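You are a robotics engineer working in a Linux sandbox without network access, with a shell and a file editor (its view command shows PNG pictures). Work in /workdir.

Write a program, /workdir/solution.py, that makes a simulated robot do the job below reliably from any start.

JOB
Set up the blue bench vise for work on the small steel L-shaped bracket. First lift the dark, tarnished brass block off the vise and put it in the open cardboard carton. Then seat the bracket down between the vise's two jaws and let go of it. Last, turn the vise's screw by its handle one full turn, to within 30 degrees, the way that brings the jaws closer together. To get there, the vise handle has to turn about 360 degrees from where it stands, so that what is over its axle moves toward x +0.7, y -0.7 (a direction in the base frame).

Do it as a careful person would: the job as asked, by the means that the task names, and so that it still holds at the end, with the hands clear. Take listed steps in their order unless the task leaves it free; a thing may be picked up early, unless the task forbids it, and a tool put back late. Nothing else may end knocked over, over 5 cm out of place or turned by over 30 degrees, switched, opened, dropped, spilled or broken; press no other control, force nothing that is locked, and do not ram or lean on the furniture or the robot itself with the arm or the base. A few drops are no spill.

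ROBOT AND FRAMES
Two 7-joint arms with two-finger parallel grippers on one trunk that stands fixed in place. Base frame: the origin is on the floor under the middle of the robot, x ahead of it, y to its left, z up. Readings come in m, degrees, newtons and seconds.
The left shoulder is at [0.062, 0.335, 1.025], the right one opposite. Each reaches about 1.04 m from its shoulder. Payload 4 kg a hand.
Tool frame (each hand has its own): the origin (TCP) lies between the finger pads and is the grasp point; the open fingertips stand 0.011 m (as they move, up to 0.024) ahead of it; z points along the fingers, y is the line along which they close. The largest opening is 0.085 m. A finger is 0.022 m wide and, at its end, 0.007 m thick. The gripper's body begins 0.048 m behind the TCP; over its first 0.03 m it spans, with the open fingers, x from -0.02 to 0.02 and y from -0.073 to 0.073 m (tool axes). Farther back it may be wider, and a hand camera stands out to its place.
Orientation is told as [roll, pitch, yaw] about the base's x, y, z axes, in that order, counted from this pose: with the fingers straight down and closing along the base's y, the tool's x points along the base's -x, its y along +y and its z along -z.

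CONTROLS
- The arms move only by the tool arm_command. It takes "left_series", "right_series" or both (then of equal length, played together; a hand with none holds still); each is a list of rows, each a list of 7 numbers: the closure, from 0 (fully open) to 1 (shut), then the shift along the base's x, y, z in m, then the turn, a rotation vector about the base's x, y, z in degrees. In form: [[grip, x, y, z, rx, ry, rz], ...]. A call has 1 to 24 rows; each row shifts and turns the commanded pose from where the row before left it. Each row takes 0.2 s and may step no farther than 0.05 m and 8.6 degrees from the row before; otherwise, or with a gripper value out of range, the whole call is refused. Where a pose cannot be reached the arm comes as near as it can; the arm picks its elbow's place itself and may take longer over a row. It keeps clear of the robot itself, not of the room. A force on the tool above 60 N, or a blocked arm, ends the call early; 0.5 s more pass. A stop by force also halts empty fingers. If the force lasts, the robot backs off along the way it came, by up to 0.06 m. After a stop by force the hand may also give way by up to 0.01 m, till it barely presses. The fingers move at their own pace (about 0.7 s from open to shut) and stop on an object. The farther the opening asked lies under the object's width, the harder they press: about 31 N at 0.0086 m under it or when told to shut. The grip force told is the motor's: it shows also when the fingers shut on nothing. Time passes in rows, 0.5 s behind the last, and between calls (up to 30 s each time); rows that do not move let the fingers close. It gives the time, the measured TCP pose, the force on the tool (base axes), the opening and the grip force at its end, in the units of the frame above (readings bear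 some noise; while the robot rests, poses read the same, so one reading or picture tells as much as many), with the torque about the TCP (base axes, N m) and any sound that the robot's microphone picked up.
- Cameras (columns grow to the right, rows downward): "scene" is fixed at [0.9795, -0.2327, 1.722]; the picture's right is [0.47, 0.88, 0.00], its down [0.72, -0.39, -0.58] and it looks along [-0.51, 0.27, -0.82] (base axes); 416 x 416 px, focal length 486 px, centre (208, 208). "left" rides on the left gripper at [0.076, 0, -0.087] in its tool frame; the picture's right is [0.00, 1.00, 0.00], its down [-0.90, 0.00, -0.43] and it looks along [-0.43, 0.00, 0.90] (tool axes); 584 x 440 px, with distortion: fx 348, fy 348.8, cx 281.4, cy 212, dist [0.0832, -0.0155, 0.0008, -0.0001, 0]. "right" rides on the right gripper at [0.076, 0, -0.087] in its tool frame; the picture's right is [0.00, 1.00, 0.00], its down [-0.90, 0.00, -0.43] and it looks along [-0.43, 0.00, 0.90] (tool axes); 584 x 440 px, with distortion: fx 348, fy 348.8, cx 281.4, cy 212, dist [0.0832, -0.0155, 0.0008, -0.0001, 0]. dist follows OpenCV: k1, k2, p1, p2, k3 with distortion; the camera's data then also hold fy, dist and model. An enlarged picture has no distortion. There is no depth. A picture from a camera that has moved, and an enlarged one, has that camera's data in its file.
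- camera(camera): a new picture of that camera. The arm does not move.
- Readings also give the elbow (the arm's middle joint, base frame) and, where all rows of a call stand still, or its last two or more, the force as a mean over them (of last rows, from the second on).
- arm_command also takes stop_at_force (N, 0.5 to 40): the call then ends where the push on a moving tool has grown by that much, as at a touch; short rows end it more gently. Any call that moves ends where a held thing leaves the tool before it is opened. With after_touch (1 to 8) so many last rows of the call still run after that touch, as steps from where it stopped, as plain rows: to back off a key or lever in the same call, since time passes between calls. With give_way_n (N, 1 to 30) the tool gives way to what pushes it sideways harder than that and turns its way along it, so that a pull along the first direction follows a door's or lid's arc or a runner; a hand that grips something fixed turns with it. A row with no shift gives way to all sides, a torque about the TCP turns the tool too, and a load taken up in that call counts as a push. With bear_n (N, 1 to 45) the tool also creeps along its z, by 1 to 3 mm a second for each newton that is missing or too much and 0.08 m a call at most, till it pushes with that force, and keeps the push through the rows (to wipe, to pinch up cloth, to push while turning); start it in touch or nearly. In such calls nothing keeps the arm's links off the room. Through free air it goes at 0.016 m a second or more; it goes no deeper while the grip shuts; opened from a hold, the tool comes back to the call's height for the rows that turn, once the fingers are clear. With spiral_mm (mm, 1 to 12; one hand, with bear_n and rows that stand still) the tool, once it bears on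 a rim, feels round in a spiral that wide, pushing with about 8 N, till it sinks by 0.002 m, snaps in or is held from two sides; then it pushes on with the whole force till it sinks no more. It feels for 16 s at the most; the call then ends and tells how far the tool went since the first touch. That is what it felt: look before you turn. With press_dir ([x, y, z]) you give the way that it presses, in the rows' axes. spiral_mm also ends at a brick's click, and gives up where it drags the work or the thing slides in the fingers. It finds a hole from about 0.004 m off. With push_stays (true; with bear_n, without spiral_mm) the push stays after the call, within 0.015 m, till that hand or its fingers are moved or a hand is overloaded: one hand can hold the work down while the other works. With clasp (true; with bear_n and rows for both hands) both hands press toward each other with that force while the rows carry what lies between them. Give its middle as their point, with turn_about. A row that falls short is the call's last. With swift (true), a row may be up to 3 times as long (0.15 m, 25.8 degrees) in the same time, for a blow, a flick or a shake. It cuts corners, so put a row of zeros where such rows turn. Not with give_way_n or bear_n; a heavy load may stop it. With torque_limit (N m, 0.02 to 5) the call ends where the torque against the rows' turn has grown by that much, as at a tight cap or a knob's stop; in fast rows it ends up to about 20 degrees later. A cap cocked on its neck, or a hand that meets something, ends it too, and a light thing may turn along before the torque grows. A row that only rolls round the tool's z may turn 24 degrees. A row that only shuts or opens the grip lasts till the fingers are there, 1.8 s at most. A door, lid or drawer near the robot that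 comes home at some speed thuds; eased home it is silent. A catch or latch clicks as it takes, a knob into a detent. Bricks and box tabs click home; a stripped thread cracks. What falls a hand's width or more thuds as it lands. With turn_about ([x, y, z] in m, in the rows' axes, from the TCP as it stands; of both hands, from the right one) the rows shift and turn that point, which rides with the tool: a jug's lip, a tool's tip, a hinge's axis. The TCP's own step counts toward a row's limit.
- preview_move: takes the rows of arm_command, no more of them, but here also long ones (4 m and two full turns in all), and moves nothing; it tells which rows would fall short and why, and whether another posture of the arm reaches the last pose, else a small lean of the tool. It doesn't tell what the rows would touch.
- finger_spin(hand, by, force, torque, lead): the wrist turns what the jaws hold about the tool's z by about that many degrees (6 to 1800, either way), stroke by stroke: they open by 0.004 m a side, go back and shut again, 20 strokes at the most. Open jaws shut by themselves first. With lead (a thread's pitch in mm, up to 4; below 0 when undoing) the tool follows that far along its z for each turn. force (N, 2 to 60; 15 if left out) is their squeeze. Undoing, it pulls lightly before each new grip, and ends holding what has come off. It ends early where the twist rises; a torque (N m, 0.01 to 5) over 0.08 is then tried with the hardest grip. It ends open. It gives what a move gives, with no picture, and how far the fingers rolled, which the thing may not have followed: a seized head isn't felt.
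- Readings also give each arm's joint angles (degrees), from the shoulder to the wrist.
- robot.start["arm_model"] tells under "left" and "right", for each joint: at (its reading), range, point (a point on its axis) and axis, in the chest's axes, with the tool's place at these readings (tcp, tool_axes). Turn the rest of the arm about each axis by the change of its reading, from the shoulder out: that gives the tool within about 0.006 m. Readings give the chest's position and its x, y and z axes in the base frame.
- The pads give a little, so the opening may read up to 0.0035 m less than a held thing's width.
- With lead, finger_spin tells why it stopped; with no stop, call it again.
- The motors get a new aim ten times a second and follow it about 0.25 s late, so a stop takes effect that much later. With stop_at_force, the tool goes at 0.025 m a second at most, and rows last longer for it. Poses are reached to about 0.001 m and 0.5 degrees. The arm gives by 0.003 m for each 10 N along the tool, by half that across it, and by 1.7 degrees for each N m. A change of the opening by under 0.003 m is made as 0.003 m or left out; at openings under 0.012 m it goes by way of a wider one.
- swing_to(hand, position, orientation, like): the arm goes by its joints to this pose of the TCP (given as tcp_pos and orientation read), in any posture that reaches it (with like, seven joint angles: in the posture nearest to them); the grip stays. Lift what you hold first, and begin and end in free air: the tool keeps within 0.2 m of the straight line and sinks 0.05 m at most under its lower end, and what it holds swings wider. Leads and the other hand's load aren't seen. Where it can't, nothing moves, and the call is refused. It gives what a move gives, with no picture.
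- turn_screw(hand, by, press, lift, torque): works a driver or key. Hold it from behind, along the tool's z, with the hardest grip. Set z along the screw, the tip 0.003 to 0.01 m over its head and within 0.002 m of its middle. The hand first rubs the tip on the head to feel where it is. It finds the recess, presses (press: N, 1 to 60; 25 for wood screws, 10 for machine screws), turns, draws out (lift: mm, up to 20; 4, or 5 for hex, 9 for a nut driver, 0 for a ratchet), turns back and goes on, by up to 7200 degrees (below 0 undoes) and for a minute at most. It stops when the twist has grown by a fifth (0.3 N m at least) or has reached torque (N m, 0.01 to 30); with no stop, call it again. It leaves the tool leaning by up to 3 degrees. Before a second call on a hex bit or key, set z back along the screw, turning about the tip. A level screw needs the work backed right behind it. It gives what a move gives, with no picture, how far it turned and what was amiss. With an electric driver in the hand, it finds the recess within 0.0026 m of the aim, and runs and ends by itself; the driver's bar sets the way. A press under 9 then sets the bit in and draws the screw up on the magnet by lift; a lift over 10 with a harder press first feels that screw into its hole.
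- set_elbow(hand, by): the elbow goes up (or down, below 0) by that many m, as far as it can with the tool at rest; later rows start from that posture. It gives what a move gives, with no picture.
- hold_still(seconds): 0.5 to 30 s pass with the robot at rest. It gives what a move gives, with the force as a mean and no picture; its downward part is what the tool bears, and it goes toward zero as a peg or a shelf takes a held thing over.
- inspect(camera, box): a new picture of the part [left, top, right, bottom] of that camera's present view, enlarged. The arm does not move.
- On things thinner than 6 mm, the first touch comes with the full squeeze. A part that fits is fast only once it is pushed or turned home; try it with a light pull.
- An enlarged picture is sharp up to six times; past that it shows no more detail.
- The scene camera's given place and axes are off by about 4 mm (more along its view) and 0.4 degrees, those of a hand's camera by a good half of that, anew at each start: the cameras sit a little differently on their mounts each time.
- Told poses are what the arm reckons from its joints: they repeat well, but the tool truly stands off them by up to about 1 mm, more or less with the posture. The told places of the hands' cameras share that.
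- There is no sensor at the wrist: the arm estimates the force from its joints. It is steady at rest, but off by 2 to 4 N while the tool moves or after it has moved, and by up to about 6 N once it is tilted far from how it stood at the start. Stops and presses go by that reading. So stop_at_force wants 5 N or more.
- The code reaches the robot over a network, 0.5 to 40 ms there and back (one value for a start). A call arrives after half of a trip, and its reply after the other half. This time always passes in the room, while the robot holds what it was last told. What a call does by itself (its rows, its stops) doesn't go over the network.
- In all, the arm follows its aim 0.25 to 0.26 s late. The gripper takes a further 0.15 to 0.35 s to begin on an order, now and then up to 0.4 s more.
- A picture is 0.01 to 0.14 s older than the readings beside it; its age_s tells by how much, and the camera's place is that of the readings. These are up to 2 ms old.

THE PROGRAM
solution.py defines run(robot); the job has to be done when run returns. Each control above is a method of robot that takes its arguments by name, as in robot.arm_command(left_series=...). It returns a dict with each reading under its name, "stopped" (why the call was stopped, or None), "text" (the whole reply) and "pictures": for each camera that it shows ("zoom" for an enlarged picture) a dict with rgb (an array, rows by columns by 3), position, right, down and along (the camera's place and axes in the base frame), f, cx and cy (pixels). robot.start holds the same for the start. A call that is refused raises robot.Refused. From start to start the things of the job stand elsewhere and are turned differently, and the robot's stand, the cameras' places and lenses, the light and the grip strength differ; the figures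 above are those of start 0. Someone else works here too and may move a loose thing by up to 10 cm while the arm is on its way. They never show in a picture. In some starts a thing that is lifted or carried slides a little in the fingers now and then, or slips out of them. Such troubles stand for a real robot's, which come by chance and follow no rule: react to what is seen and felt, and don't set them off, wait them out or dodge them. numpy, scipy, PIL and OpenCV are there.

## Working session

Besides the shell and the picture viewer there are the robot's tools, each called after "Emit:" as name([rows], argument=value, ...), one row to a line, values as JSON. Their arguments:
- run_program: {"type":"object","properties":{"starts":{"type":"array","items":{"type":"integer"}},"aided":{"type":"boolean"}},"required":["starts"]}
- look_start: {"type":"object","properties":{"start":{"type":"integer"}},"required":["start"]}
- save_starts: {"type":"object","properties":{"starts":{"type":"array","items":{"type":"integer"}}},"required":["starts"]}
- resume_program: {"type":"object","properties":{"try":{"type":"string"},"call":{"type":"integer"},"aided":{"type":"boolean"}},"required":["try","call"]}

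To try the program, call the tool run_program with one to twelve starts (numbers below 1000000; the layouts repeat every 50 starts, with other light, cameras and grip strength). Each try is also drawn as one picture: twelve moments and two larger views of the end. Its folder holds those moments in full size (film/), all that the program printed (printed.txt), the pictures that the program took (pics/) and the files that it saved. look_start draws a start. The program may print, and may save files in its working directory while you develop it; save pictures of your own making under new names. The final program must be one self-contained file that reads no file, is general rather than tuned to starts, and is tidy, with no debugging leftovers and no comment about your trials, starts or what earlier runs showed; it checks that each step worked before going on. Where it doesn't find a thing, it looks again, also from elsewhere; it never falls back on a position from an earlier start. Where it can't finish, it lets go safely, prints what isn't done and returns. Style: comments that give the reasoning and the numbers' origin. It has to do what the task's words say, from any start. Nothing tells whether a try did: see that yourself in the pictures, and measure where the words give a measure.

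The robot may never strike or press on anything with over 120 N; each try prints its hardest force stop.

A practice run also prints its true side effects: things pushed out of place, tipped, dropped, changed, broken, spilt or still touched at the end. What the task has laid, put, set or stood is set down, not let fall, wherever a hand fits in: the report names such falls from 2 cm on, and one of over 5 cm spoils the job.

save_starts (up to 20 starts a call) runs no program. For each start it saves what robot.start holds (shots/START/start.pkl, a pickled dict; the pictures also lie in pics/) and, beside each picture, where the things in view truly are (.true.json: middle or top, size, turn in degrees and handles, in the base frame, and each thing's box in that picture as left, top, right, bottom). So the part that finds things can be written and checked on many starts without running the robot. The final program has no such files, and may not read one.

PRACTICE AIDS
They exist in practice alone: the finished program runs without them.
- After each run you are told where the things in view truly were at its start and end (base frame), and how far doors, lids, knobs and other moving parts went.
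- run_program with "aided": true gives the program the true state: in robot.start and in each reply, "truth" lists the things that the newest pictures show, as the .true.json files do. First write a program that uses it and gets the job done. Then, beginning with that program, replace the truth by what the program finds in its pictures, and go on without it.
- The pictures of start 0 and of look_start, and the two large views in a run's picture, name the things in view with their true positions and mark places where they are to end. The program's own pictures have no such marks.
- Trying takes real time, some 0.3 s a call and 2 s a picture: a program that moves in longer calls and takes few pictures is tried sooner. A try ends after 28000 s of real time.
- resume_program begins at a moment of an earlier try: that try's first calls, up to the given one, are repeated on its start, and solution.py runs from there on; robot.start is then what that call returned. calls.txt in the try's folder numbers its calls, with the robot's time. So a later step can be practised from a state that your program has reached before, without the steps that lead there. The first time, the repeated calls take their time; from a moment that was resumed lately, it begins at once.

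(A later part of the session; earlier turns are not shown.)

```bash
cd /workdir; cut -c1-200 runs/007_start0/printed.txt | head -135
```

```text
  search vise in #1 scene 0.3s 0.63 err [-9.   1.2 -4.4] [0.  0.  0.5] tiltNone
   #3 l n24 g0.00  t6.2 p[ 290.3  480.6 1216.9] w85.1 F[-1.   0.7 -3.6] q[-15  -4  16  79   1 105  37]  
   #4 l n9 g0.00  t8.6 p[ 272.4  586.8 1224.5] w85.1 F[-0.1 -0.5  1. ] q[-26   4  27  70  -2 107   4]  
   #6 r n24 g0.00  t14.0 p[ 290.8 -480.1 1223.3] w85.1 F[ 0.1  1.6 -1. ] q[ -7  -4  24  78   2 106  36]  
   #7 r n9 g0.00  t16.3 p[ 271.7 -588.9 1225.7] w85.1 F[-0.1  1.7  0.3] q[-20   4  36  70  -3 107   5]  
   #9 r n24 g0.00  t22.0 p[ 636.8 -189.5 1130.9] w85.1 F[-1.5  0.1 -1.7] q[ 20  26   6  60   4  77 -33]  
   #10 r n7 g0.00  t23.9 p[ 719.4  -99.8 1109.9] w85.1 F[ 0.7  0.4 -1.4] q[ 26  42   7  38   5  80 -31]  
  search vise in #11 right 0.4s 0.63 err [ 0.2 -2.4 -2.1] [ 0.   0.  -0.5] tiltNone
  search carton in #12 scene 1.0s 0.60 err [-10.5  -1.3   0. ] [0.  0.  1.4] tilt0
   #14 r n19 g0.00  t30.6 p[ 505.1  202.9 1081.3] w85.1 F[ 0.2 -0.1 -2. ] q[ 59  44   6  38  12  81 -48]  
  search carton in #15 right 0.7s 0.55 err [-1.7 -2.9  0. ] [ 0.   0.  -1.8] tilt0
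  search bracket in #16 scene 3.8s 0.69 err [-242.5  488.2    0. ] [ 0.   0.  29.6] tilt0
  search bracket in #17 scene zoom 1.6s 0.73 err [-313.7  485.9  -11.1] [-122.2  -59.7   15.6] tilt0
  search block in #18 scene 0.3s 0.50 err [ -35.3   26.1 -110. ] [0.  0.  1.7] tilt0
  search block in #19 scene zoom 0.2s 0.80 err [-7.  -0.2  0. ] [0.  0.  0.1] tilt0
   #21 r n20 g0.00  t42.4 p[ 713.4 -120.  1165.7] w85.1 F[-0.9 -0.8 -1.2] q[ 20  38   2  36   2  82 -10]  
  search block in #22 right 0.3s 0.91 err [ 0.5 -2.3  0. ] [ 0.   0.  -0.3] tilt0
  plan 4s [] r w28 c0.3 lean25@87 tilt1 | r w28 c0.9 lean20@82 tilt5 |
   #24 r n9 g0.00  t49.5 p[ 761.5 -115.2 1098.1] w85.1 F[-0.1  0.4 -2. ] q[  9  47 -10  31  -4  79  30]  
  search block in #25 right 0.3s 0.43 err [-13.7 -16.4 -18. ] [-64.2  63.1   0.8] tilt0
   #26 r n1 g0.46  t51.2 p[ 761.5 -115.4 1098. ] w46.4 F[-0.6  0.4 -2.6] q[  9  47 -10  31  -4  79  30]  
   #27 r n1 g0.46  t52.0 p[ 761.5 -115.3 1098. ] w46.4 F[-0.8  0.5 -2.5] q[  9  47 -10  31  -4  79  30]  
   #28 r n13 g0.46 S7 t55.1 p[ 761.4 -116.1 1038. ] w46.1 F[-1.8  1.4 -0.3] q[  8  46 -11  44  -4  68  32]  
  advance short 0.6
   #29 r n1 g1.00  t56.7 p[ 761.4 -116.1 1038.1] w28.0 F[-1.5  1.5 -1.6] q[  8  46 -11  44  -4  68  32]  
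   #30 r n7 g1.00 S20 t59.6 p[ 760.6 -115.7 1097.8] w28.0 F[-1.4  0.4 -6. ] q[  9  48 -10  30  -4  80  30]  
  picked w28.0
   #32 r n20 g1.00  t64.4 p[ 549.8  210.7 1025.4] w28.0 F[-0.3  0.4 -5.9] q[ 49  48  -2  40   6  72 -13]  
  in hand block True err [ 0.3 -0.4  2.6] [-3.3  4.2 -0.6] tilt5 moved [0. 0. 0.] [-0. -0.  0.]
  search carton in #33 right 0.8s 0.74 err [ 0.8 -1.8  0. ] [ 0.   0.  -0.2] tilt0
  placing 1s r w28 c0.8 lean20@82 tilt5 detour 0.01
   #34 r n1 g1.00  t66.7 p[ 549.4  210.1 1023.3] w28.0 F[-1.2  0.7 -5.9] q[ 49  48  -2  41   6  72 -14]  
   #35 r n17 g1.00 S7 t70.6 p[549.5 209.5 942.7] w28.0 F[-1.4 -0.3 -4.3] q[ 49  49  -2  53   7  58 -16]  
  advance short 0.7
   #36 r n11 g1.00 S7 t72.4 p[550.3 210.4 940.7] w28.0 F[-0.8  0.8 -4.1] q[ 49  49  -2  54   7  58 -16] stopped in row 6 (right hand): the force on the tool changed by as much as was asked; the  
  advance short 13.8
   #37 r n1 g0.58  t73.5 p[549.9 209.8 941.1] w36.5 F[-0.5  1.1 -2.2] q[ 49  49  -2  53   7  59 -15]  
   #38 r n10 g0.58 S20 t77.6 p[ 549.4  209.6 1030.5] w36.5 F[-2.7  0.5 -1. ] q[ 49  48  -2  39   6  74 -14]  
   #39 r n1 g0.00  t79.1 p[ 549.5  209.6 1030.3] w85.1 F[-2.6  0.6 -1.2] q[ 49  48  -2  39   6  74 -14]  
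  search block in #40 right 0.3s 0.71 err [ 0.2 -1.2 -1. ] [0.  0.  0.8] tilt0
   #42 r n12 g0.00  t83.1 p[ 547.2   30.7 1063. ] w85.1 F[-0.2 -0.5 -1.6] q[34 27 -4 72  3 62 -2]  
  search bracket in #43 right 1.8s 0.84 err [ 142.1 -203.9   -5.5] [ 39.3 -82.   24.4] tilt0
  search bracket in #44 right zoom 0.4s 0.76 err [  85.7 -148.4   -5.5] [100.8 -32.5  93.7] tilt0
  plan 5s [] r w2 c0.1 lean21@55 tilt0 | r w2 c0.5 lean22@74 tilt5 |
   #46 r n8 g0.00  t92.7 p[579.2  47.6 987.2] w85.1 F[-0.9 -0.2 -1.5] q[ 45  35   7  72   8  55 -33]  
  search bracket in #47 right 2.1s 0.79 err [-0.2 -2.4  0. ] [0.  0.  0.5] tilt0
   #48 r n1 g0.76  t96.3 p[579.2  47.5 987.2] w20.0 F[-0.8 -0.1 -1.6] q[ 45  35   7  72   8  55 -33]  
   #49 r n1 g0.76  t97.0 p[579.7  48.6 988.1] w20.0 F[-0.3  1.7 -2.2] q[ 45  35   7  71   8  55 -33]  
   #50 r n13 g0.76 S7 t100.2 p[580.1  48.1 926.9] w20.0 F[-0.9 -0.1 -1.6] q[ 45  39   7  77   8  46 -35]  
  advance short 0.9
   #51 r n1 g1.00  t101.5 p[579.8  48.4 926.9] w1.9 F[-1.3  1.  -0.8] q[ 44  39   7  77   8  46 -34]  
   #52 r n6 g1.00 S20 t104.4 p[579.7  48.3 987.2] w1.9 F[-1.4 -0.6 -2.1] q[ 44  36   6  71   8  55 -33]  
  picked w1.9
   #54 r n17 g1.00  t108.5 p[ 770.3 -119.1 1059.8] w1.9 F[-2.3  0.6 -1.8] q[12 49 -7 34  0 76 28]  
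  in hand bracket True err [ 1.2 -1.4  1.9] [-3.8 -4.9 -0.3] tilt6 moved [ 0.  0. -0.] [-0. -0.  0.]
  placing 1s r w2 c0.6 lean21@72 tilt6 detour 0.02
   #56 r n1 g1.00  t110.1 p[ 771.3 -119.6 1060.6] w1.9 F[-0.2  0.2 -3.1] q[13 51 -6 28  1 80 27]  
   #57 r n12 g1.00 S7 t113.0 p[ 770.9 -119.8 1005. ] w1.9 F[-0.3  1.3 -1.7] q[13 50 -6 41  1 69 27]  
  advance short 0.3
   #58 r n9 g1.00 S7 t115.5 p[ 770.6 -119.8  999.9] w1.9 F[-0.3  0.7  0. ] q[12 49 -6 43  1 67 27] stopped in row 9 (right hand): the force on the tool changed by as much as was asked; the  
  advance short 7.6
   #59 r n1 g0.84  t116.6 p[ 770.7 -119.8  999.7] w14.1 F[ 0.4  0.4 -0.9] q[12 49 -6 43  1 67 27]  
   #60 r n7 g0.84 S20 t119.5 p[ 770.6 -119.2 1059.2] w14.1 F[-0.8 -0.1 -1.7] q[13 50 -6 31  1 78 27]  
   #61 r n1 g0.00  t121.0 p[ 770.5 -119.2 1059.6] w84.8 F[-0.7 -0.2 -1.7] q[13 50 -6 31  1 78 27]  
  search bracket in #62 right 4.0s 0.66 err [ 83.1  10.3 -76.5] [  5.7  97.9 -69.8] tilt0
  search bracket in #63 right zoom 0.2s 0.80 err [ 84.5  17.8 -82.1] [-142.3    5.8  -41.2] tilt0
   #65 r n14 g0.00  t129.3 p[ 676.8 -238.  1085.5] w84.8 F[-2.3  0.1 -2.6] q[ -2  33 -10  58  -6  74  38]  
  crank at 6.0 true 0.0
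  cranking left c13.1 z [ 5.5  6.3 -5.5]
  cranking right c2.9 z [-0.1  5.6 -8.3]
   #68 r n10 g0.00  t132.8 p[ 691.  -266.2  963.4] w84.8 F[-2.2  0.3 -2.8] q[-19  36 -21  84 -20  40  62]  
  crank at 6.0 true 0.0
   #70 r n1 g0.53  t134.3 p[ 691.1 -266.2  963.5] w40.0 F[-2.2  0.3 -3. ] q[-19  36 -21  84 -20  40  62]  
   #71 r n11 g0.53 S7 t137.0 p[ 711.5 -245.9  921.6] w40.0 F[-1.8 -0.9 -3.1] q[-16  42 -21  83 -19  36  62]  
  advance short 0.2
   #72 r n1 g1.00  t138.3 p[ 710.9 -245.3  921.4] w15.7 F[-4.4  1.3 -1. ] q[-16  42 -21  83 -19  36  62]  
   #73 r n8 g1.00  t140.4 p[ 697.5 -231.9  875.2] w15.2 F[12.9 -6.2 -1.8] q[-16  44 -23  89 -20  27  64]  
   #74 r n8 g1.00  t142.5 p[ 644.3 -179.1  884.7] w15.2 F[-0.6 -5.  -3.3] q[-12  38 -23 100 -22  20  60]  
   #75 r n8 g1.00  t144.6 p[ 633.  -167.4  928.9] w15.7 F[-2.5 -6.  -9.4] q[-10  33 -22  98 -21  26  56]  
   #76 r n8 g1.00  t146.8 p[ 653.9 -185.3  980.6] w16.0 F[-16.6  -4.4  -2.6] q[-10  31 -20  90 -19  37  54]  
   #77 r n8 g1.00  t148.9 p[ 701.5 -227.5  971.8] w15.7 F[-9.2 -2.5 -2.4] q[-13  36 -18  82 -21  40  59]  
   #78 r n8 g1.00  t151.0 p[ 715.4 -240.4  925.2] w15.7 F[-9.  -1.2  2.9] q[-15  42 -20  82 -21  36  62]  
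   #79 r n1 g0.53  t152.5 p[ 715.5 -240.4  925.4] w40.3 F[-0.6  0.2 -1.9] q[-15  41 -20  82 -21  36  62]  
   #80 r n5 g0.53 S20 t155.0 p[ 699.1 -260.3  963.8] w40.3 F[-1.1  0.  -4.2] q[-18  37 -20  82 -21  41  63]  
   #81 r n1 g0.00  t156.5 p[ 699.3 -260.6  963.6] w85.1 F[-1.5  0.1 -3.8] q[-18  37 -20  82 -21  41  63]  
  crank at 192.0 true 361.0
  cranking left c2.3 z [ 5.4  3.8 -7.5]
  cranking right c1.2 z [-0.   3.4 -9.4]
   #84 r n9 g0.00  t159.9 p[ 625.5 -178.9  986.7] w85.1 F[ 0.1  0.9 -0.8] q[  2  29 -10  83  -8  52  38]  
  crank at 21.0 true 361.0
   #86 r n1 g0.53  t161.4 p[ 624.9 -178.6  986.4] w40.3 F[-0.6  0.5 -2. ] q[  3  30 -10  82  -8  52  38]  
   #87 r n24 g0.53 S7 t166.0 p[ 679.7 -221.3  933.2] w40.3 F[-4.3  1.1 -1.1] q[ -2  39 -11  76  -8  50  44] stopped in row 20 (right hand): the force on the tool changed by as much as was asked; the 
  advance short 44.8
   #88 r n6 g0.53 S20 t168.5 p[ 669.1 -234.   980.9] w40.3 F[-1.2 -0.1 -2.9] q[ -4  35 -11  74  -8  56  45]  
   #89 r n1 g0.00  t170.2 p[ 669.1 -234.   981.1] w84.8 F[-1.3 -0.1 -2.9] q[ -4  35 -11  74  -8  56  45]  
  crank at 96.0 true 367.8
  cranking left c2.9 z [ 5.8  4.7 -6.7]
  cranking right c2.9 z [ 0.   5.6 -8.3]
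   #92 r n7 g0.00  t173.1 p[ 649.2 -221.2  913.4] w85.1 F[-1.3  1.1 -0.7] q[-18  36 -24  97 -22  26  63]  
  crank at 9.0 true 367.8
   #94 r n1 g0.53  t174.6 p[ 649.2 -221.4  913.6] w40.0 F[-1.4  0.9 -0.7] q[-18  36 -24  97 -22  26  63]  
   #95 r n14 g0.53 S7 t176.6 p[ 672.  -230.5  915. ] w40.0 F[-1.4  1.2 -1.1] q[-17  38 -23  92 -20  30  62] stopped in row 8 (right hand): the force on the tool changed by as much as was asked; the  
  advance short 42.1
   #96 r n6 g0.53 S20 t179.1 p[ 651.7 -249.5  956.8] w40.0 F[ 0.4  1.6 -2. ] q[-21  32 -24  94 -21  34  62]  
   #97 r n1 g0.00  t180.4 p[ 651.6 -249.5  956.8] w85.1 F[ 0.7  1.7 -2.1] q[-21  32 -24  94 -21  34  62]  
  crank at 3.0 true 366.4
  cranking left c13.1 z [ 5.5  6.3 -5.5]
  cranking right c3.0 z [-0.   5.6 -8.3]
   #100 r n6 g0.00  t183.1 p[ 692.4 -266.7  966. ] w85.1 F[-2.7  1.5 -1.5] q[-20  37 -22  83 -19  41  62]  
  crank at 12.0 true 366.4
   #102 r n1 g0.53  t184.8 p[ 692.2 -266.7  966.3] w40.3 F[-2.7  1.6 -1.8] q[-20  37 -22  83 -19  41  62]  
   #103 r n12 g0.53 S7 t187.8 p[ 711.4 -245.2  915.1] w40.3 F[-1.8  0.4 -2.1] q[-17  42 -22  84 -18  34  61]  
  advance short 0.9
   #104 r n1 g1.00  t189.1 p[ 710.6 -244.8  915.2] w15.7 F[-4.   0.9 -2.6] q[-17  42 -22  84 -18  34  61]  
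   #105 r n8 g1.00  t191.2 p[ 690.2 -224.6  869.2] w15.7 F[10.6 -3.7 -6.5] q[-16  44 -23  91 -19  25  62]  
   #106 r n8 g1.00  t193.3 p[ 643.8 -178.1  889.5] w15.2 F[-3.5 -5.4 -2.9] q[-12  38 -23  99 -20  21  58]  
   #107 r n8 g1.00  t195.4 p[ 633.7 -167.2  940.1] w15.7 F[-8.4 -6.6 -6.8] q[-10  32 -22  98 -20  26  54]  
   #108 r n8 g1.00  t197.6 p[ 661.7 -190.3  986.5] w15.7 F[-14.1  -4.7   2.5] q[-12  31 -22  89 -19  36  54]  
   #109 r n8 g1.00  t199.7 p[ 702.9 -229.7  966.4] w15.2 F[-10.2  -1.9   0.7] q[-15  37 -21  82 -18  40  57]  
   #110 r n8 g1.00  t201.8 p[ 715.5 -240.4  923. ] w15.7 F[-10.6  -0.5   1.7] q[-16  42 -22  82 -18  36  60]  
   #111 r n1 g0.53  t204.6 p[ 715.5 -240.4  923.5] w40.0 F[-1.   0.8 -2.6] q[-16  42 -22  82 -18  35  60]  
   #112 r n5 g0.53 S20 t207.1 p[ 698.3 -261.2  958.7] w40.3 F[-1.1  1.  -4.2] q[-20  38 -23  83 -18  39  61]  
   #113 r n1 g0.00  t208.6 p[ 698.4 -261.1  958.2] w85.1 F[-0.6 -0.2 -1.4] q[-20  38 -23  83 -18  39  61]  
  crank at 186.0 true 720.6
  cranking left c2.3 z [ 5.4  3.8 -7.5]
  cranking right c1.2 z [ 0.   3.4 -9.4]
   #116 r n9 g0.00  t211.9 p[ 623.9 -178.8  981.6] w85.1 F[-0.9  1.  -1.3] q[  1  30 -12  83  -6  51  37]  
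  crank at 24.0 true 720.6
   #118 r n1 g0.53  t213.6 p[ 624.  -178.9  980.6] w40.3 F[-1.3  0.5 -1. ] q[  1  30 -12  83  -6  51  37]  
   #119 r n24 g0.53 S7 t218.1 p[ 680.1 -219.   929.2] w40.3 F[-3.8  2.7 -1.7] q[ -3  40 -12  76  -6  50  42] stopped in row 20 (right hand): the force on the tool changed by as much as was asked; the 
  advance short 44.0
   #120 r n6 g0.53 S20 t220.6 p[ 669.6 -232.6  977.6] w40.3 F[-1.8  1.  -0.7] q[ -5  35 -13  74  -6  56  43]  
   #121 r n1 g0.00  t221.9 p[ 669.6 -231.8  976.9] w85.1 F[-1.9  1.1 -1.4] q[ -4  35 -13  74  -6  56  43]  
  crank at 96.0 true 727.2
  cranking left c2.9 z [ 5.8  4.7 -6.7]
```

View /workdir/runs/007_start0/film.png

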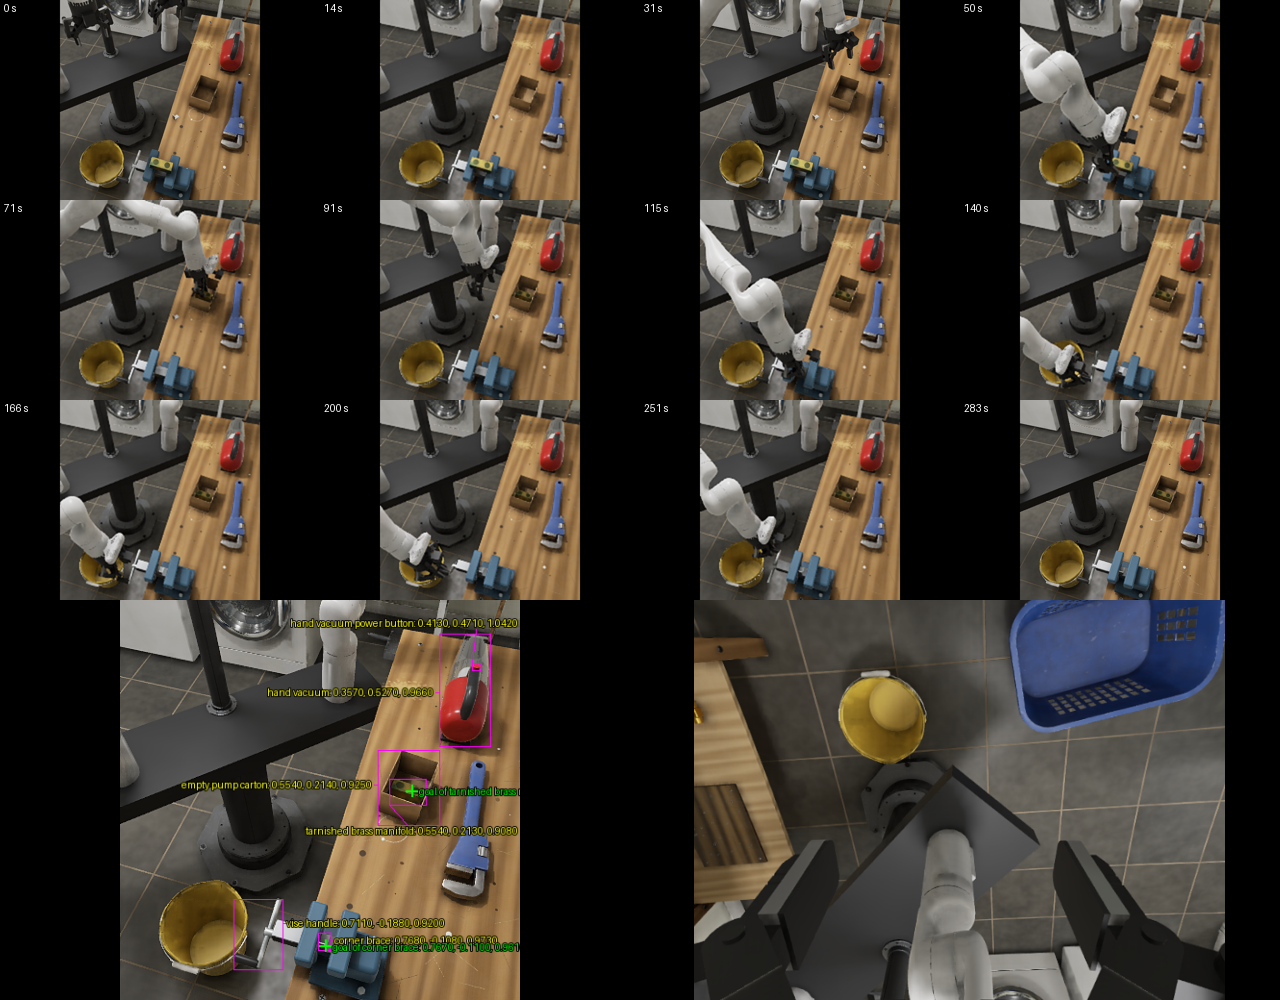

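```bash
cd /workdir && ls -la . src dev runs && wc -l src/* dev/tail.py && cat dev/build.sh && cat src/a_geom.py src/b_shapes.py
```

```text
.:
total 100
drwxr-xr-x  8 agent agent  4096 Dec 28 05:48 .
drwxr-xr-x 22 root  root   4096 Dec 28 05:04 ..
drwxr-xr-x  2 agent agent  4096 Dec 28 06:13 dev
drwxr-xr-x  2 agent agent  4096 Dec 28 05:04 pics
drwxr-xr-x  7 agent agent  4096 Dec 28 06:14 runs
drwxr-xr-x 37 agent agent  4096 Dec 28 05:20 shots
-rw-r--r--  1 agent agent 66753 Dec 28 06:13 solution.py
drwxr-xr-x  2 agent agent  4096 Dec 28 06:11 src
drwxr-xr-x  3 agent agent  4096 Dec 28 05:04 start0

dev:
total 22080
drwxr-xr-x 2 agent agent    4096 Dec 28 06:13 .
drwxr-xr-x 8 agent agent    4096 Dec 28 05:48 ..
-rw-r--r-- 1 agent agent    2209 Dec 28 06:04 b_plan.py
-rwxr-xr-x 1 agent agent     288 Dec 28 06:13 build.sh
-rw-r--r-- 1 agent agent     941 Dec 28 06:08 col.py
-rw-r--r-- 1 agent agent     542 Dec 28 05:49 fing.py
-rw-r--r-- 1 agent agent    2289 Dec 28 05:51 fing2.py
-rw-r--r-- 1 agent agent    2205 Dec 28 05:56 fitvise.py
-rw-r--r-- 1 agent agent     757 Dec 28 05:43 g_ov.py
-rw-r--r-- 1 agent agent    2711 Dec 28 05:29 kin0.py
-rw-r--r-- 1 agent agent    2473 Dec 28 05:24 lib0.py
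-rw-r--r-- 1 agent agent 4831068 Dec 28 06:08 m.png
-rw-r--r-- 1 agent agent 5428941 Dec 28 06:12 m0.png
-rw-r--r-- 1 agent agent 3902051 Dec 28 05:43 m1.png
-rw-r--r-- 1 agent agent 5100559 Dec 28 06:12 m18.png
-rw-r--r-- 1 agent agent 3241714 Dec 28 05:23 m2.png
-rw-r--r-- 1 agent agent     606 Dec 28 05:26 mont.py
-rw-r--r-- 1 agent agent    1935 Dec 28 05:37 mv0.py
-rw-r--r-- 1 agent agent     673 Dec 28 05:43 ov.py
-rw-r--r-- 1 agent agent     550 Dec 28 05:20 summ.py
-rw-r--r-- 1 agent agent     757 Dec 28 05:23 summ2.py
-rw-r--r-- 1 agent agent    1062 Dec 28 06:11 t_find.py
-rw-r--r-- 1 agent agent     410 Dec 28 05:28 t_kin.py
-rw-r--r-- 1 agent agent    2080 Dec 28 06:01 t_plan.py
-rw-r--r-- 1 agent agent    5476 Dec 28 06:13 tail.py
-rw-r--r-- 1 agent agent    1364 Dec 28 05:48 tools.py
-rw-r--r-- 1 agent agent     915 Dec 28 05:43 v_ov.py

runs:
total 28
drwxr-xr-x 7 agent agent 4096 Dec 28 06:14 .
drwxr-xr-x 8 agent agent 4096 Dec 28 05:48 ..
drwxr-xr-x 4 agent agent 4096 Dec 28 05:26 003_start0
drwxr-xr-x 4 agent agent 4096 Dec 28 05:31 004_start14
drwxr-xr-x 4 agent agent 4096 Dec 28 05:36 005_start14
drwxr-xr-x 4 agent agent 4096 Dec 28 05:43 006_start14
drwxr-xr-x 4 agent agent 4096 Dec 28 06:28 007_start0

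src:
total 84
drwxr-xr-x 2 agent agent  4096 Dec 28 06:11 .
drwxr-xr-x 8 agent agent  4096 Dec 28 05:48 ..
-rw-r--r-- 1 agent agent  5516 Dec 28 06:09 a_geom.py
-rw-r--r-- 1 agent agent  4507 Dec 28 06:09 b_shapes.py
-rw-r--r-- 1 agent agent  8556 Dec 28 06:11 c_see.py
-rw-r--r-- 1 agent agent 16035 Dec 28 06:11 d_plan.py
-rw-r--r-- 1 agent agent  2768 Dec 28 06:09 e_arms.py
-rw-r--r-- 1 agent agent 11409 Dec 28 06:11 f_scene.py
-rw-r--r-- 1 agent agent 12464 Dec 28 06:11 g_job.py
  142 src/a_geom.py
   85 src/b_shapes.py
  158 src/c_see.py
  301 src/d_plan.py
   70 src/e_arms.py
  230 src/f_scene.py
  286 src/g_job.py
   75 dev/tail.py
 1347 total
#!/bin/bash
# build.sh [CHEAT VERBOSE] | final
cd /workdir
if [ "$1" = final ]; then cat src/*.py > solution.py; else { cat src/*.py; echo "CHEAT, VERBOSE = ${1:-0}, ${2:-0}"; cat dev/tail.py; } > solution.py; fi
python -c "exec(open('/workdir/solution.py').read())" && wc -l solution.py
import itertools

import cv2
import numpy as np
from scipy.spatial.transform import Rotation

MM = 0.001
X, Y, Z = np.eye(3)


# ---------------------------------------------------------------- geometry
# A pose is a 4 x 4 matrix; most functions also take stacks of them. A shape is an array of boxes
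# (x0, x1, y0, y1, z0, z1, edge radius), and a solid is a pair (pose, shape).

def shape(*boxes):
    """Boxes given in mm, with or without an edge radius."""
    return np.array([(*box, 0)[:7] for box in boxes], float) * MM


def unit(v):
    return v / (np.linalg.norm(v, axis=-1, keepdims=True) + 1e-12)


def shift(v):
    v = np.asarray(v, float)
    pose = np.tile(np.eye(4), (*v.shape[:-1], 1, 1))
    pose[..., :3, 3] = v
    return pose


def turn(rotvec):
    """Rotation by a rotation vector in degrees."""
    rotvec = np.asarray(rotvec, float)
    pose = shift(np.zeros_like(rotvec))
    pose[..., :3, :3] = Rotation.from_rotvec(rotvec, degrees=True).as_matrix()
    return pose


def turned(pose, rotvec):
    """The pose turned on the spot, about the base's axes."""
    result = turn(rotvec) @ pose
    result[..., :3, 3] = pose[..., :3, 3]
    return result


def inverse(pose):
    result = shift(-np.einsum("...ji,...j->...i", pose[..., :3, :3], pose[..., :3, 3]))
    result[..., :3, :3] = np.swapaxes(pose[..., :3, :3], -1, -2)
    return result


def place_of(pose):
    return pose[..., :3, 3]


def rotvec_between(a, b):
    change = b[..., :3, :3] @ np.swapaxes(a[..., :3, :3], -1, -2)
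    return Rotation.from_matrix(change).as_rotvec(degrees=True)


def distance(a, b):
    return np.linalg.norm(place_of(a) - place_of(b), axis=-1)


def angle_between(a, b):
    return np.degrees(np.arccos(np.clip((a * b).sum(-1), -1, 1)))


def line(a, b, step, wind=0):
    """Poses from after a up to b, at most step and 8 degrees apart (a row may turn 8.6). The
    tool's z swings the shortest way, and the tool rolls about it, with wind extra turns."""
    swing = unit(np.cross(a[:3, 2], b[:3, 2])) * angle_between(a[:3, 2], b[:3, 2])
    rest = inverse(turn(swing) @ a) @ b
    roll = np.degrees(np.arctan2(rest[1, 0], rest[0, 0])) + 360 * wind
    count = 1 + int(max(distance(a, b) / step, np.linalg.norm([*swing, roll]) / 8))
    shares = np.arange(1, count + 1)[:, None] / count
    poses = turn(shares * swing) @ a @ turn(shares * roll * Z)
    poses[:, :3, 3] = place_of(a) + shares * (place_of(b) - place_of(a))
    return poses


def apply(pose, points):
    return points @ np.swapaxes(pose[..., :3, :3], -1, -2) + pose[..., None, :3, 3]


def corners(boxes):
    return np.array([c for box in boxes for c in itertools.product(*box[:6].reshape(3, 2))])


def grid(*axes):
    return np.stack(np.meshgrid(*axes, indexing="ij"), -1).reshape(-1, len(axes))


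def inside(boxes, points):
    points = points[:, None]
    return ((points > boxes[:, 0:6:2]) & (points < boxes[:, 1:6:2])).all(2).any(1)


def hidden(eye, points, solids):
    """Which points a solid hides from the eye, or each from its own eye (slab test). The boxes are
    shrunk a little, so that a point on a box's own surface stays visible."""
    result = np.zeros(len(points), bool)
    for pose, boxes in solids:
        start = apply(inverse(pose), eye.reshape(-1, 3))[:, None]
        ray = apply(inverse(pose), points)[:, None] - start + 1e-12
        shrink = 0.2 * MM + 0.4 * boxes[:, 6:]
        a, b = (boxes[:, 0:6:2] + shrink - start) / ray, (boxes[:, 1:6:2] - shrink - start) / ray
        enter, leave = np.minimum(a, b).max(2), np.maximum(a, b).min(2)
        result |= ((enter < leave) & (enter < 1) & (leave > 0)).any(1)
    return result


def gap(boxes, poses, solids, enough=0.007):
    """Least distance from the shape, at each pose, to the solids; below 0 where they overlap, and
    no more than enough. Two boxes are apart along one of their six axes or their cross products."""
    def middle_and_half(b):
        return (b[:, 1:6:2] + b[:, 0:6:2]) / 2, (b[:, 1:6:2] - b[:, 0:6:2]) / 2

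    middle, half = middle_and_half(boxes)
    least = np.full(len(poses), enough)
    for pose, others in solids:
        rows = np.moveaxis((inverse(pose) @ poses)[:, :3], 0, 1)
        centres = rows[..., :3] @ middle.T + rows[..., 3:]
        extents = np.abs(rows[..., :3]) @ half.T
        low, high = centres - extents, centres + extents
        lowest, highest = low.min((1, 2)), high.max((1, 2))
        for centre, size in zip(*middle_and_half(others)):
            start, end = centre - size - enough, centre + size + enough
            if (lowest > end).any() or (highest < start).any():
                continue
            i, j = np.nonzero(((low < end[:, None, None]) & (high > start[:, None, None])).all(0))
            r, own, off = rows[:, i, :3].transpose(0, 2, 1), half[j].T, centres[:, i, j]
            off, a, size = off - centre[:, None], np.abs(r), size[:, None]
            after, before = [1, 2, 0], [2, 0, 1]
            crossed = (np.abs(off[before, None] * r[after] - off[after, None] * r[before])
                       - size[after, None] * a[before] - size[before, None] * a[after]
                       - own[after] * a[:, before] - own[before] * a[:, after] - 1e-6)
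            apart = np.vstack([np.abs(off) - size - extents[:, i, j],
                               np.abs((off[:, None] * r).sum(0)) - own - (size[:, None] * a).sum(0),
                               *crossed / np.sqrt(1 + 1e-9 - a ** 2)])
            np.minimum.at(least, i, apart.max(0))
    return least


# ---------------------------------------------------------------- the things and the hand
# Sizes are in mm, measured in calibrated pictures.

# The vise's frame lies on the bench under the middle of the gap; y runs along the screw, away from
# the handle, and z up.
VISE_BODY = shape((-50, 50, 20, 50, 76, 110, 4),       # fixed jaw
                  (-30, 30, 25, 97, 0, 82, 10),        # its pillar
                  (-56, 56, -10, 110, 0, 14, 3))       # base plate
VISE_SLIDE = shape((-50, 50, -48, -20, 76, 110, 4),    # moving jaw
                   (-30, 30, -48, -23, 17, 85, 12),    # its foot
                   (-15, 15, -86, 30, 43, 71, 2))      # the beam, which is the floor of the gap
PLATE_TOP, BEAM_TOP, JAW_TOP = 14 * MM, 71 * MM, 110 * MM
# The crank's frame lies where its bar crosses the axle, with x toward the knob.
AXLE = np.array([0, -100, 33]) * MM
CRANK = shape((-60, 60, -5, 5, -5, 5, 5), (47, 63, -48, -1, -8, 8, 8))
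KNOB = np.array([55, -32, 0]) * MM    # where to hold it: the fingertips then miss the bar by 6 mm
KNOB_WIDTH = 16 * MM
SCREW_PITCH = 5 * MM

# The carton's frame lies on the bench; those of the block and the bracket in their middles.
CARTON = shape((-62.5, 62.5, -42.5, -39.5, 0, 70), (-62.5, 62.5, 39.5, 42.5, 0, 70),
               (-62.5, -59.5, -39.5, 39.5, 0, 70), (59.5, 62.5, -39.5, 39.5, 0, 70),
               (-59.5, 59.5, -39.5, 39.5, 0, 3))
CARTON_FLOOR, CARTON_TOP = 3 * MM, 70 * MM
BLOCK = shape((-14, 14, -35, 35, -14, 14, 1))
BRACKET = shape((-7, 7, -12.5, 12.5, -12.5, -10.5), (-7, 7, -12.5, -10.5, -10.5, 12.5))
BENCH = shape((-1500, 1500, -40, 1000, -40, 0))        # in the vise's frame

OPEN = 85 * MM
PAD_HALF_WIDTH, PAD_LENGTH = 11 * MM, 38 * MM
HAND_CAMERA = shift([0.076, 0, -0.087]) @ turn(-Y * 25.5)    # looks along its z, with -x down


def crank_poses(vise, angles):
    """A positive angle turns the top of the crank to the right and draws the jaw in."""
    return (vise @ shift(AXLE + np.multiply.outer(angles / 360 * SCREW_PITCH, Y))
            @ turn(np.multiply.outer(angles, Y)))


def knob_places(vise, angles):
    """Poses at the knob that keep the vise's orientation."""
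    return crank_poses(vise, angles) @ shift(KNOB) @ turn(np.multiply.outer(-angles, Y))


def fingertip(width):
    """How far the tips stand ahead of the TCP: they swing on 57.5 mm links, 11 mm when open."""
    return (np.sqrt(57.5 ** 2 - (width / 2 / MM - 5.5) ** 2) - 33) * MM


def hand_shape(width, opening=0):
    """The hand in the tool frame, with all that the fingers sweep from width to a wider opening."""
    inner, outer, tip = width / 2 / MM, max(width, opening) / 2 / MM, fingertip(width) / MM
    finger = [(-11, 11, inner, outer + 7, tip - 38, tip),                      # pad
              (-7.5, 7.5, inner + 7, outer + 13.5, tip - 44, tip - 5),         # its backing
              (-19.5, 19.5, inner - 4, outer + 14, tip - 62, tip - 38),        # inner link
              (-13.5, 13.5, inner + 14, outer + 31, tip - 62, tip - 44)]       # outer link
    mirrored = [(x0, x1, -y1, -y0, z0, z1) for x0, x1, y0, y1, z0, z1 in finger]
    span = max(66, outer + 31)
    return shape(*finger, *mirrored,
                 (-20, 20, -span, span, -92, tip - 62),                        # knuckles
                 (-40, 40, -42, 42, -300, -88), (-58, -35, -18, 18, -130, -85),    # body, plug
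                 (40, 88, -48, 48, -180, -130), (40, 100, -16, 16, -122, -78))     # cameras


class Hold:
    """A way to pinch a thing: along which axis, and which of its boxes. Enough is the share of
    those boxes that should lie between the pads."""

    def __init__(self, boxes, axis, enough):
        self.axis, self.enough = axis, enough
        self.points = np.vstack([grid(*np.linspace(box[0:6:2], box[1:6:2], 9)[1::2].T)
                                 for box in boxes])
        self.middle = self.points.mean(0)
        self.width = np.ptp(corners(boxes) @ axis)
        # 9 mm a side cover the error of sight. 4 mm a side let go, but under 12 mm the gripper
        # goes by way of a wider opening, which a tight place has no room for.
        self.wide = min(self.width + 18 * MM, OPEN)
        self.loose = max(self.width + 8 * MM, 14 * MM)


# Each of these lies in the same way on every face that can be down; the first is the usual one.
BLOCK_HOLDS = [Hold(BLOCK, X, 0.2), Hold(BLOCK, Z, 0.2), Hold(BLOCK, Y, 0.5)]
BRACKET_HOLDS = [Hold(BRACKET, X, 0.3), Hold(BRACKET[1:], Y, 0.55), Hold(BRACKET[:1], Z, 0.55)]
```

```bash
cd /workdir && cat src/c_see.py
```

```text
# ---------------------------------------------------------------- seeing

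class Outline:
    """Points along the edges of a shape."""

    def __init__(self, boxes, spacing):
        self.boxes = boxes
        rows = []
        for box, axis in itertools.product(boxes, range(3)):
            radius = box[6]
            core = box[:6].reshape(3, 2) + [radius, -radius]
            count = round((core[axis, 1] - core[axis, 0]) / spacing)
            along, first, second = np.roll(np.eye(3), -axis, 0)
            for i, j, k in itertools.product((0, 1), (0, 1), range(count)):
                point = (along * np.interp(k + 0.5, (0, count), core[axis])
                         + first * core[(axis + 1) % 3, i] + second * core[(axis + 2) % 3, j])
                rows.append((point, along, first * (2 * i - 1), second * (2 * j - 1), [radius] * 3))
        rows = np.array(rows)
        # Where two boxes join flush, two of the four quadrants round the line are filled: no edge.
        filled = sum(inside(boxes, rows[:, 0] + 0.1 * MM * (a * rows[:, 2] + b * rows[:, 3]))
                     for a in (1, -1) for b in (1, -1))
        self.rows = rows[(filled % 2 == 1) | (rows[:, 4, 0] > 0)]

    def seen(self, view, pose, others=()):
        """The edge points (and directions, both in the shape's frame) that the view should show.
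        A rounded edge shows only as a contour, one radius out from the box's core."""
        points, along, first, second, radius = self.rows.transpose(1, 0, 2)
        ray = points - apply(inverse(pose), view.eye[None])
        outward = unit(np.cross(ray, along))
        outward *= np.sign((outward * (first + second)).sum(1, keepdims=True))
        contour = (ray * first).sum(1) * (ray * second).sum(1) < 0
        points = points + outward * radius
        keep = contour | (radius[:, 0] == 0)
        keep[keep] = ~hidden(view.eye, apply(pose, points[keep]), [(pose, self.boxes), *others])
        return points[keep], along[keep]


class View:
    """A picture with its camera, and for each edge direction the distance to the nearest edge."""
    BINS = 12

    def __init__(self, picture, eye_error=np.zeros(3), fingers=()):
        self.rgb, self.f = picture["rgb"], picture["f"]
        self.centre = np.array([picture["cx"], picture["cy"]]) - 0.5    # pixel middles are whole
        if "dist" in picture:
            def matrix(fy):
                return np.array([[self.f, 0, self.centre[0]], [0, fy, self.centre[1]], [0, 0, 1]])
            maps = cv2.initUndistortRectifyMap(matrix(picture["fy"]), np.array(picture["dist"]), None,
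                                               matrix(self.f), self.rgb.shape[1::-1], cv2.CV_32FC1)
            self.rgb = cv2.remap(self.rgb, *maps, cv2.INTER_LINEAR, borderMode=cv2.BORDER_REPLICATE)
        self.eye = np.array(picture["position"]) + eye_error
        self.axes = np.array([picture["right"], picture["down"], picture["along"]])
        self.size = np.array(self.rgb.shape[1::-1])
        self.fingers = list(fingers)
        # In logarithms an edge is as strong in the shade as in the light; the 12 damps the grain.
        self.log = cv2.GaussianBlur(np.log(self.rgb.astype(np.float32) + 12), (0, 0), 1.0)
        self.edge_distance = self._edge_distances()
        self.chroma = -np.diff(self.log, axis=2)    # red over green, and green over blue

    def _edge_distances(self):
        def slopes(image):
            return [cv2.Sobel(image, cv2.CV_32F, *order) / 8 for order in ((1, 0), (0, 1))]

        dx, dy = slopes(self.log)
        # Shadows and wood grain are soft: they are as steep in a blurred picture as in the sharp.
        sharp = np.hypot(dx, dy) - np.hypot(*slopes(cv2.GaussianBlur(self.log, (0, 0), 3)))
        strongest = np.hypot(dx, dy).argmax(2)[..., None]
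        dx, dy, sharp = (np.take_along_axis(d, strongest, 2)[..., 0] for d in (dx, dy, sharp))
        edges = cv2.Canny((dx * 1e4).astype(np.int16), (dy * 1e4).astype(np.int16),
                          EDGE_LO, EDGE_HI, L2gradient=True) > 0
        edges &= sharp > SHARP
        facing = np.arctan2(dy, dx) / np.pi * self.BINS
        self.edges = edges
        layers = []
        for k in range(self.BINS):
            near = np.abs((facing - k + self.BINS / 2) % self.BINS - self.BINS / 2) < 1.2
            layers.append(cv2.distanceTransform((~(edges & near)).astype(np.uint8), cv2.DIST_L2, 5))
        return np.minimum(np.vstack(layers), 1000)

    def project(self, points):
        local = (points - self.eye) @ self.axes.T
        return self.centre + self.f * local[..., :2] / np.maximum(local[..., 2:], 0.01)

    def shows(self, points):
        pixels = self.project(points)
        return ((pixels > 2) & (pixels < self.size - 3)).all(-1)

    def mask(self, colour):
        return cv2.inRange(self.chroma, *colour) // 255

    def sample(self, image, points):
        """The image's values at these points; zero outside it."""
        column, row = np.moveaxis(np.clip(self.project(points).round(), 0, self.size - 1), -1, 0)
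        values = image[row.astype(int), column.astype(int)]
        values[~self.shows(points)] = 0
        return values

    def support(self, points, along, poses, tolerance):
        """For each pose, how many of the edge points fall on a picture edge of their direction,
        and how many lie in the picture. The tolerance is in m, but never finer than the pixels."""
        world = apply(poses, points)
        pixels = self.project(world)
        middle = len(poses) // 2
        step = self.project(apply(poses[middle], points + along * MM)) - pixels[middle]
        layer = np.round(np.arctan2(step[:, 0], -step[:, 1]) / np.pi * self.BINS) % self.BINS
        within = ((pixels >= 0) & (pixels <= self.size - 1)).all(-1)
        pixels[..., 1] += layer * self.size[1]
        off = cv2.remap(self.edge_distance, pixels.astype(np.float32), None, cv2.INTER_LINEAR)
        spread = np.hypot(0.8, tolerance * self.f / np.linalg.norm(world[middle, 0] - self.eye))
        return (within * np.exp(-0.5 * (off / spread) ** 2)).sum(1), within.sum(1)

EDGE_LO, EDGE_HI, SHARP = 200, 350, 0.014


def match(outline, view, poses, tolerance, others=()):
    """The share of the outline that the view bears out, for poses that are much alike."""
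    points, along = outline.seen(view, poses[len(poses) // 2], others)
    if not len(points):
        return np.zeros(len(poses))
    found, expected = view.support(points, along, poses, tolerance)
    # A pose that is nearly all hidden mustn't score well by a few lucky points.
    return found / np.maximum(expected, len(outline.rows) / 6)


def refine(outline, view, pose, slides, spins, coarse, others=()):
    """Climb to the best match, sliding along and turning about the given axes (base frame), with a
    tolerance that halves from coarse to 0.3 mm."""
    lever = np.linalg.norm(outline.rows[:, 0], axis=1).mean()
    moves = grid(*[(-1, 0, 1)] * (len(slides) + len(spins)))
    slide = moves[:, :len(slides)] @ np.reshape(slides, (-1, 3))
    spin = np.degrees(moves[:, len(slides):] @ np.reshape(spins, (-1, 3)) / lever)
    stay = len(moves) // 2
    for tolerance in np.geomspace(coarse, 0.3 * MM, 1 + round(np.log2(coarse / 0.3 / MM))):
        for _ in range(10):
            poses = shift(slide * tolerance * 0.7) @ turned(pose, spin * tolerance * 0.7)
            scores = match(outline, view, poses, tolerance, others)
            if scores.max() <= scores[stay] + 1e-3:
                break
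            pose = poses[scores.argmax()]
    return pose


def mount_error(view, tool):
    """How far a hand camera truly sits from its told place, in the tool's axes, judged by where it
    shows the open pads. Their edges (mm): the grey side strip's four, and the rubber's far two."""
    ends = np.array([((11.7, 43.7, -27.4), (11.7, 43.7, 6.6)), ((11.7, 49, -27.4), (11.7, 49, 6.6)),
                     ((11.7, 43.7, -27.4), (11.7, 49, -27.4)), ((11.7, 43.7, 6.6), (11.7, 49, 6.6)),
                     ((-10.3, 42.5, -27.4), (-10.3, 42.5, 7)), ((-7, 42.5, 10), (9, 42.5, 10))]) * MM
    ends = np.vstack([ends, ends * [1, -1, 1]])
    points = np.linspace(ends[:, 0], ends[:, 1], 17)[1::2].reshape(-1, 3)
    along = np.tile(unit(ends[:, 1] - ends[:, 0]), (8, 1))
    offset = np.zeros(3)
    for step, tolerance in ((1.2 * MM, 0.8 * MM), (0.2 * MM, 0.2 * MM)):
        offsets = offset + grid(*[np.arange(-7, 8) * step] * 3)
        offset = offsets[view.support(points, along, tool @ shift(offsets), tolerance)[0].argmax()]
    return -offset
```

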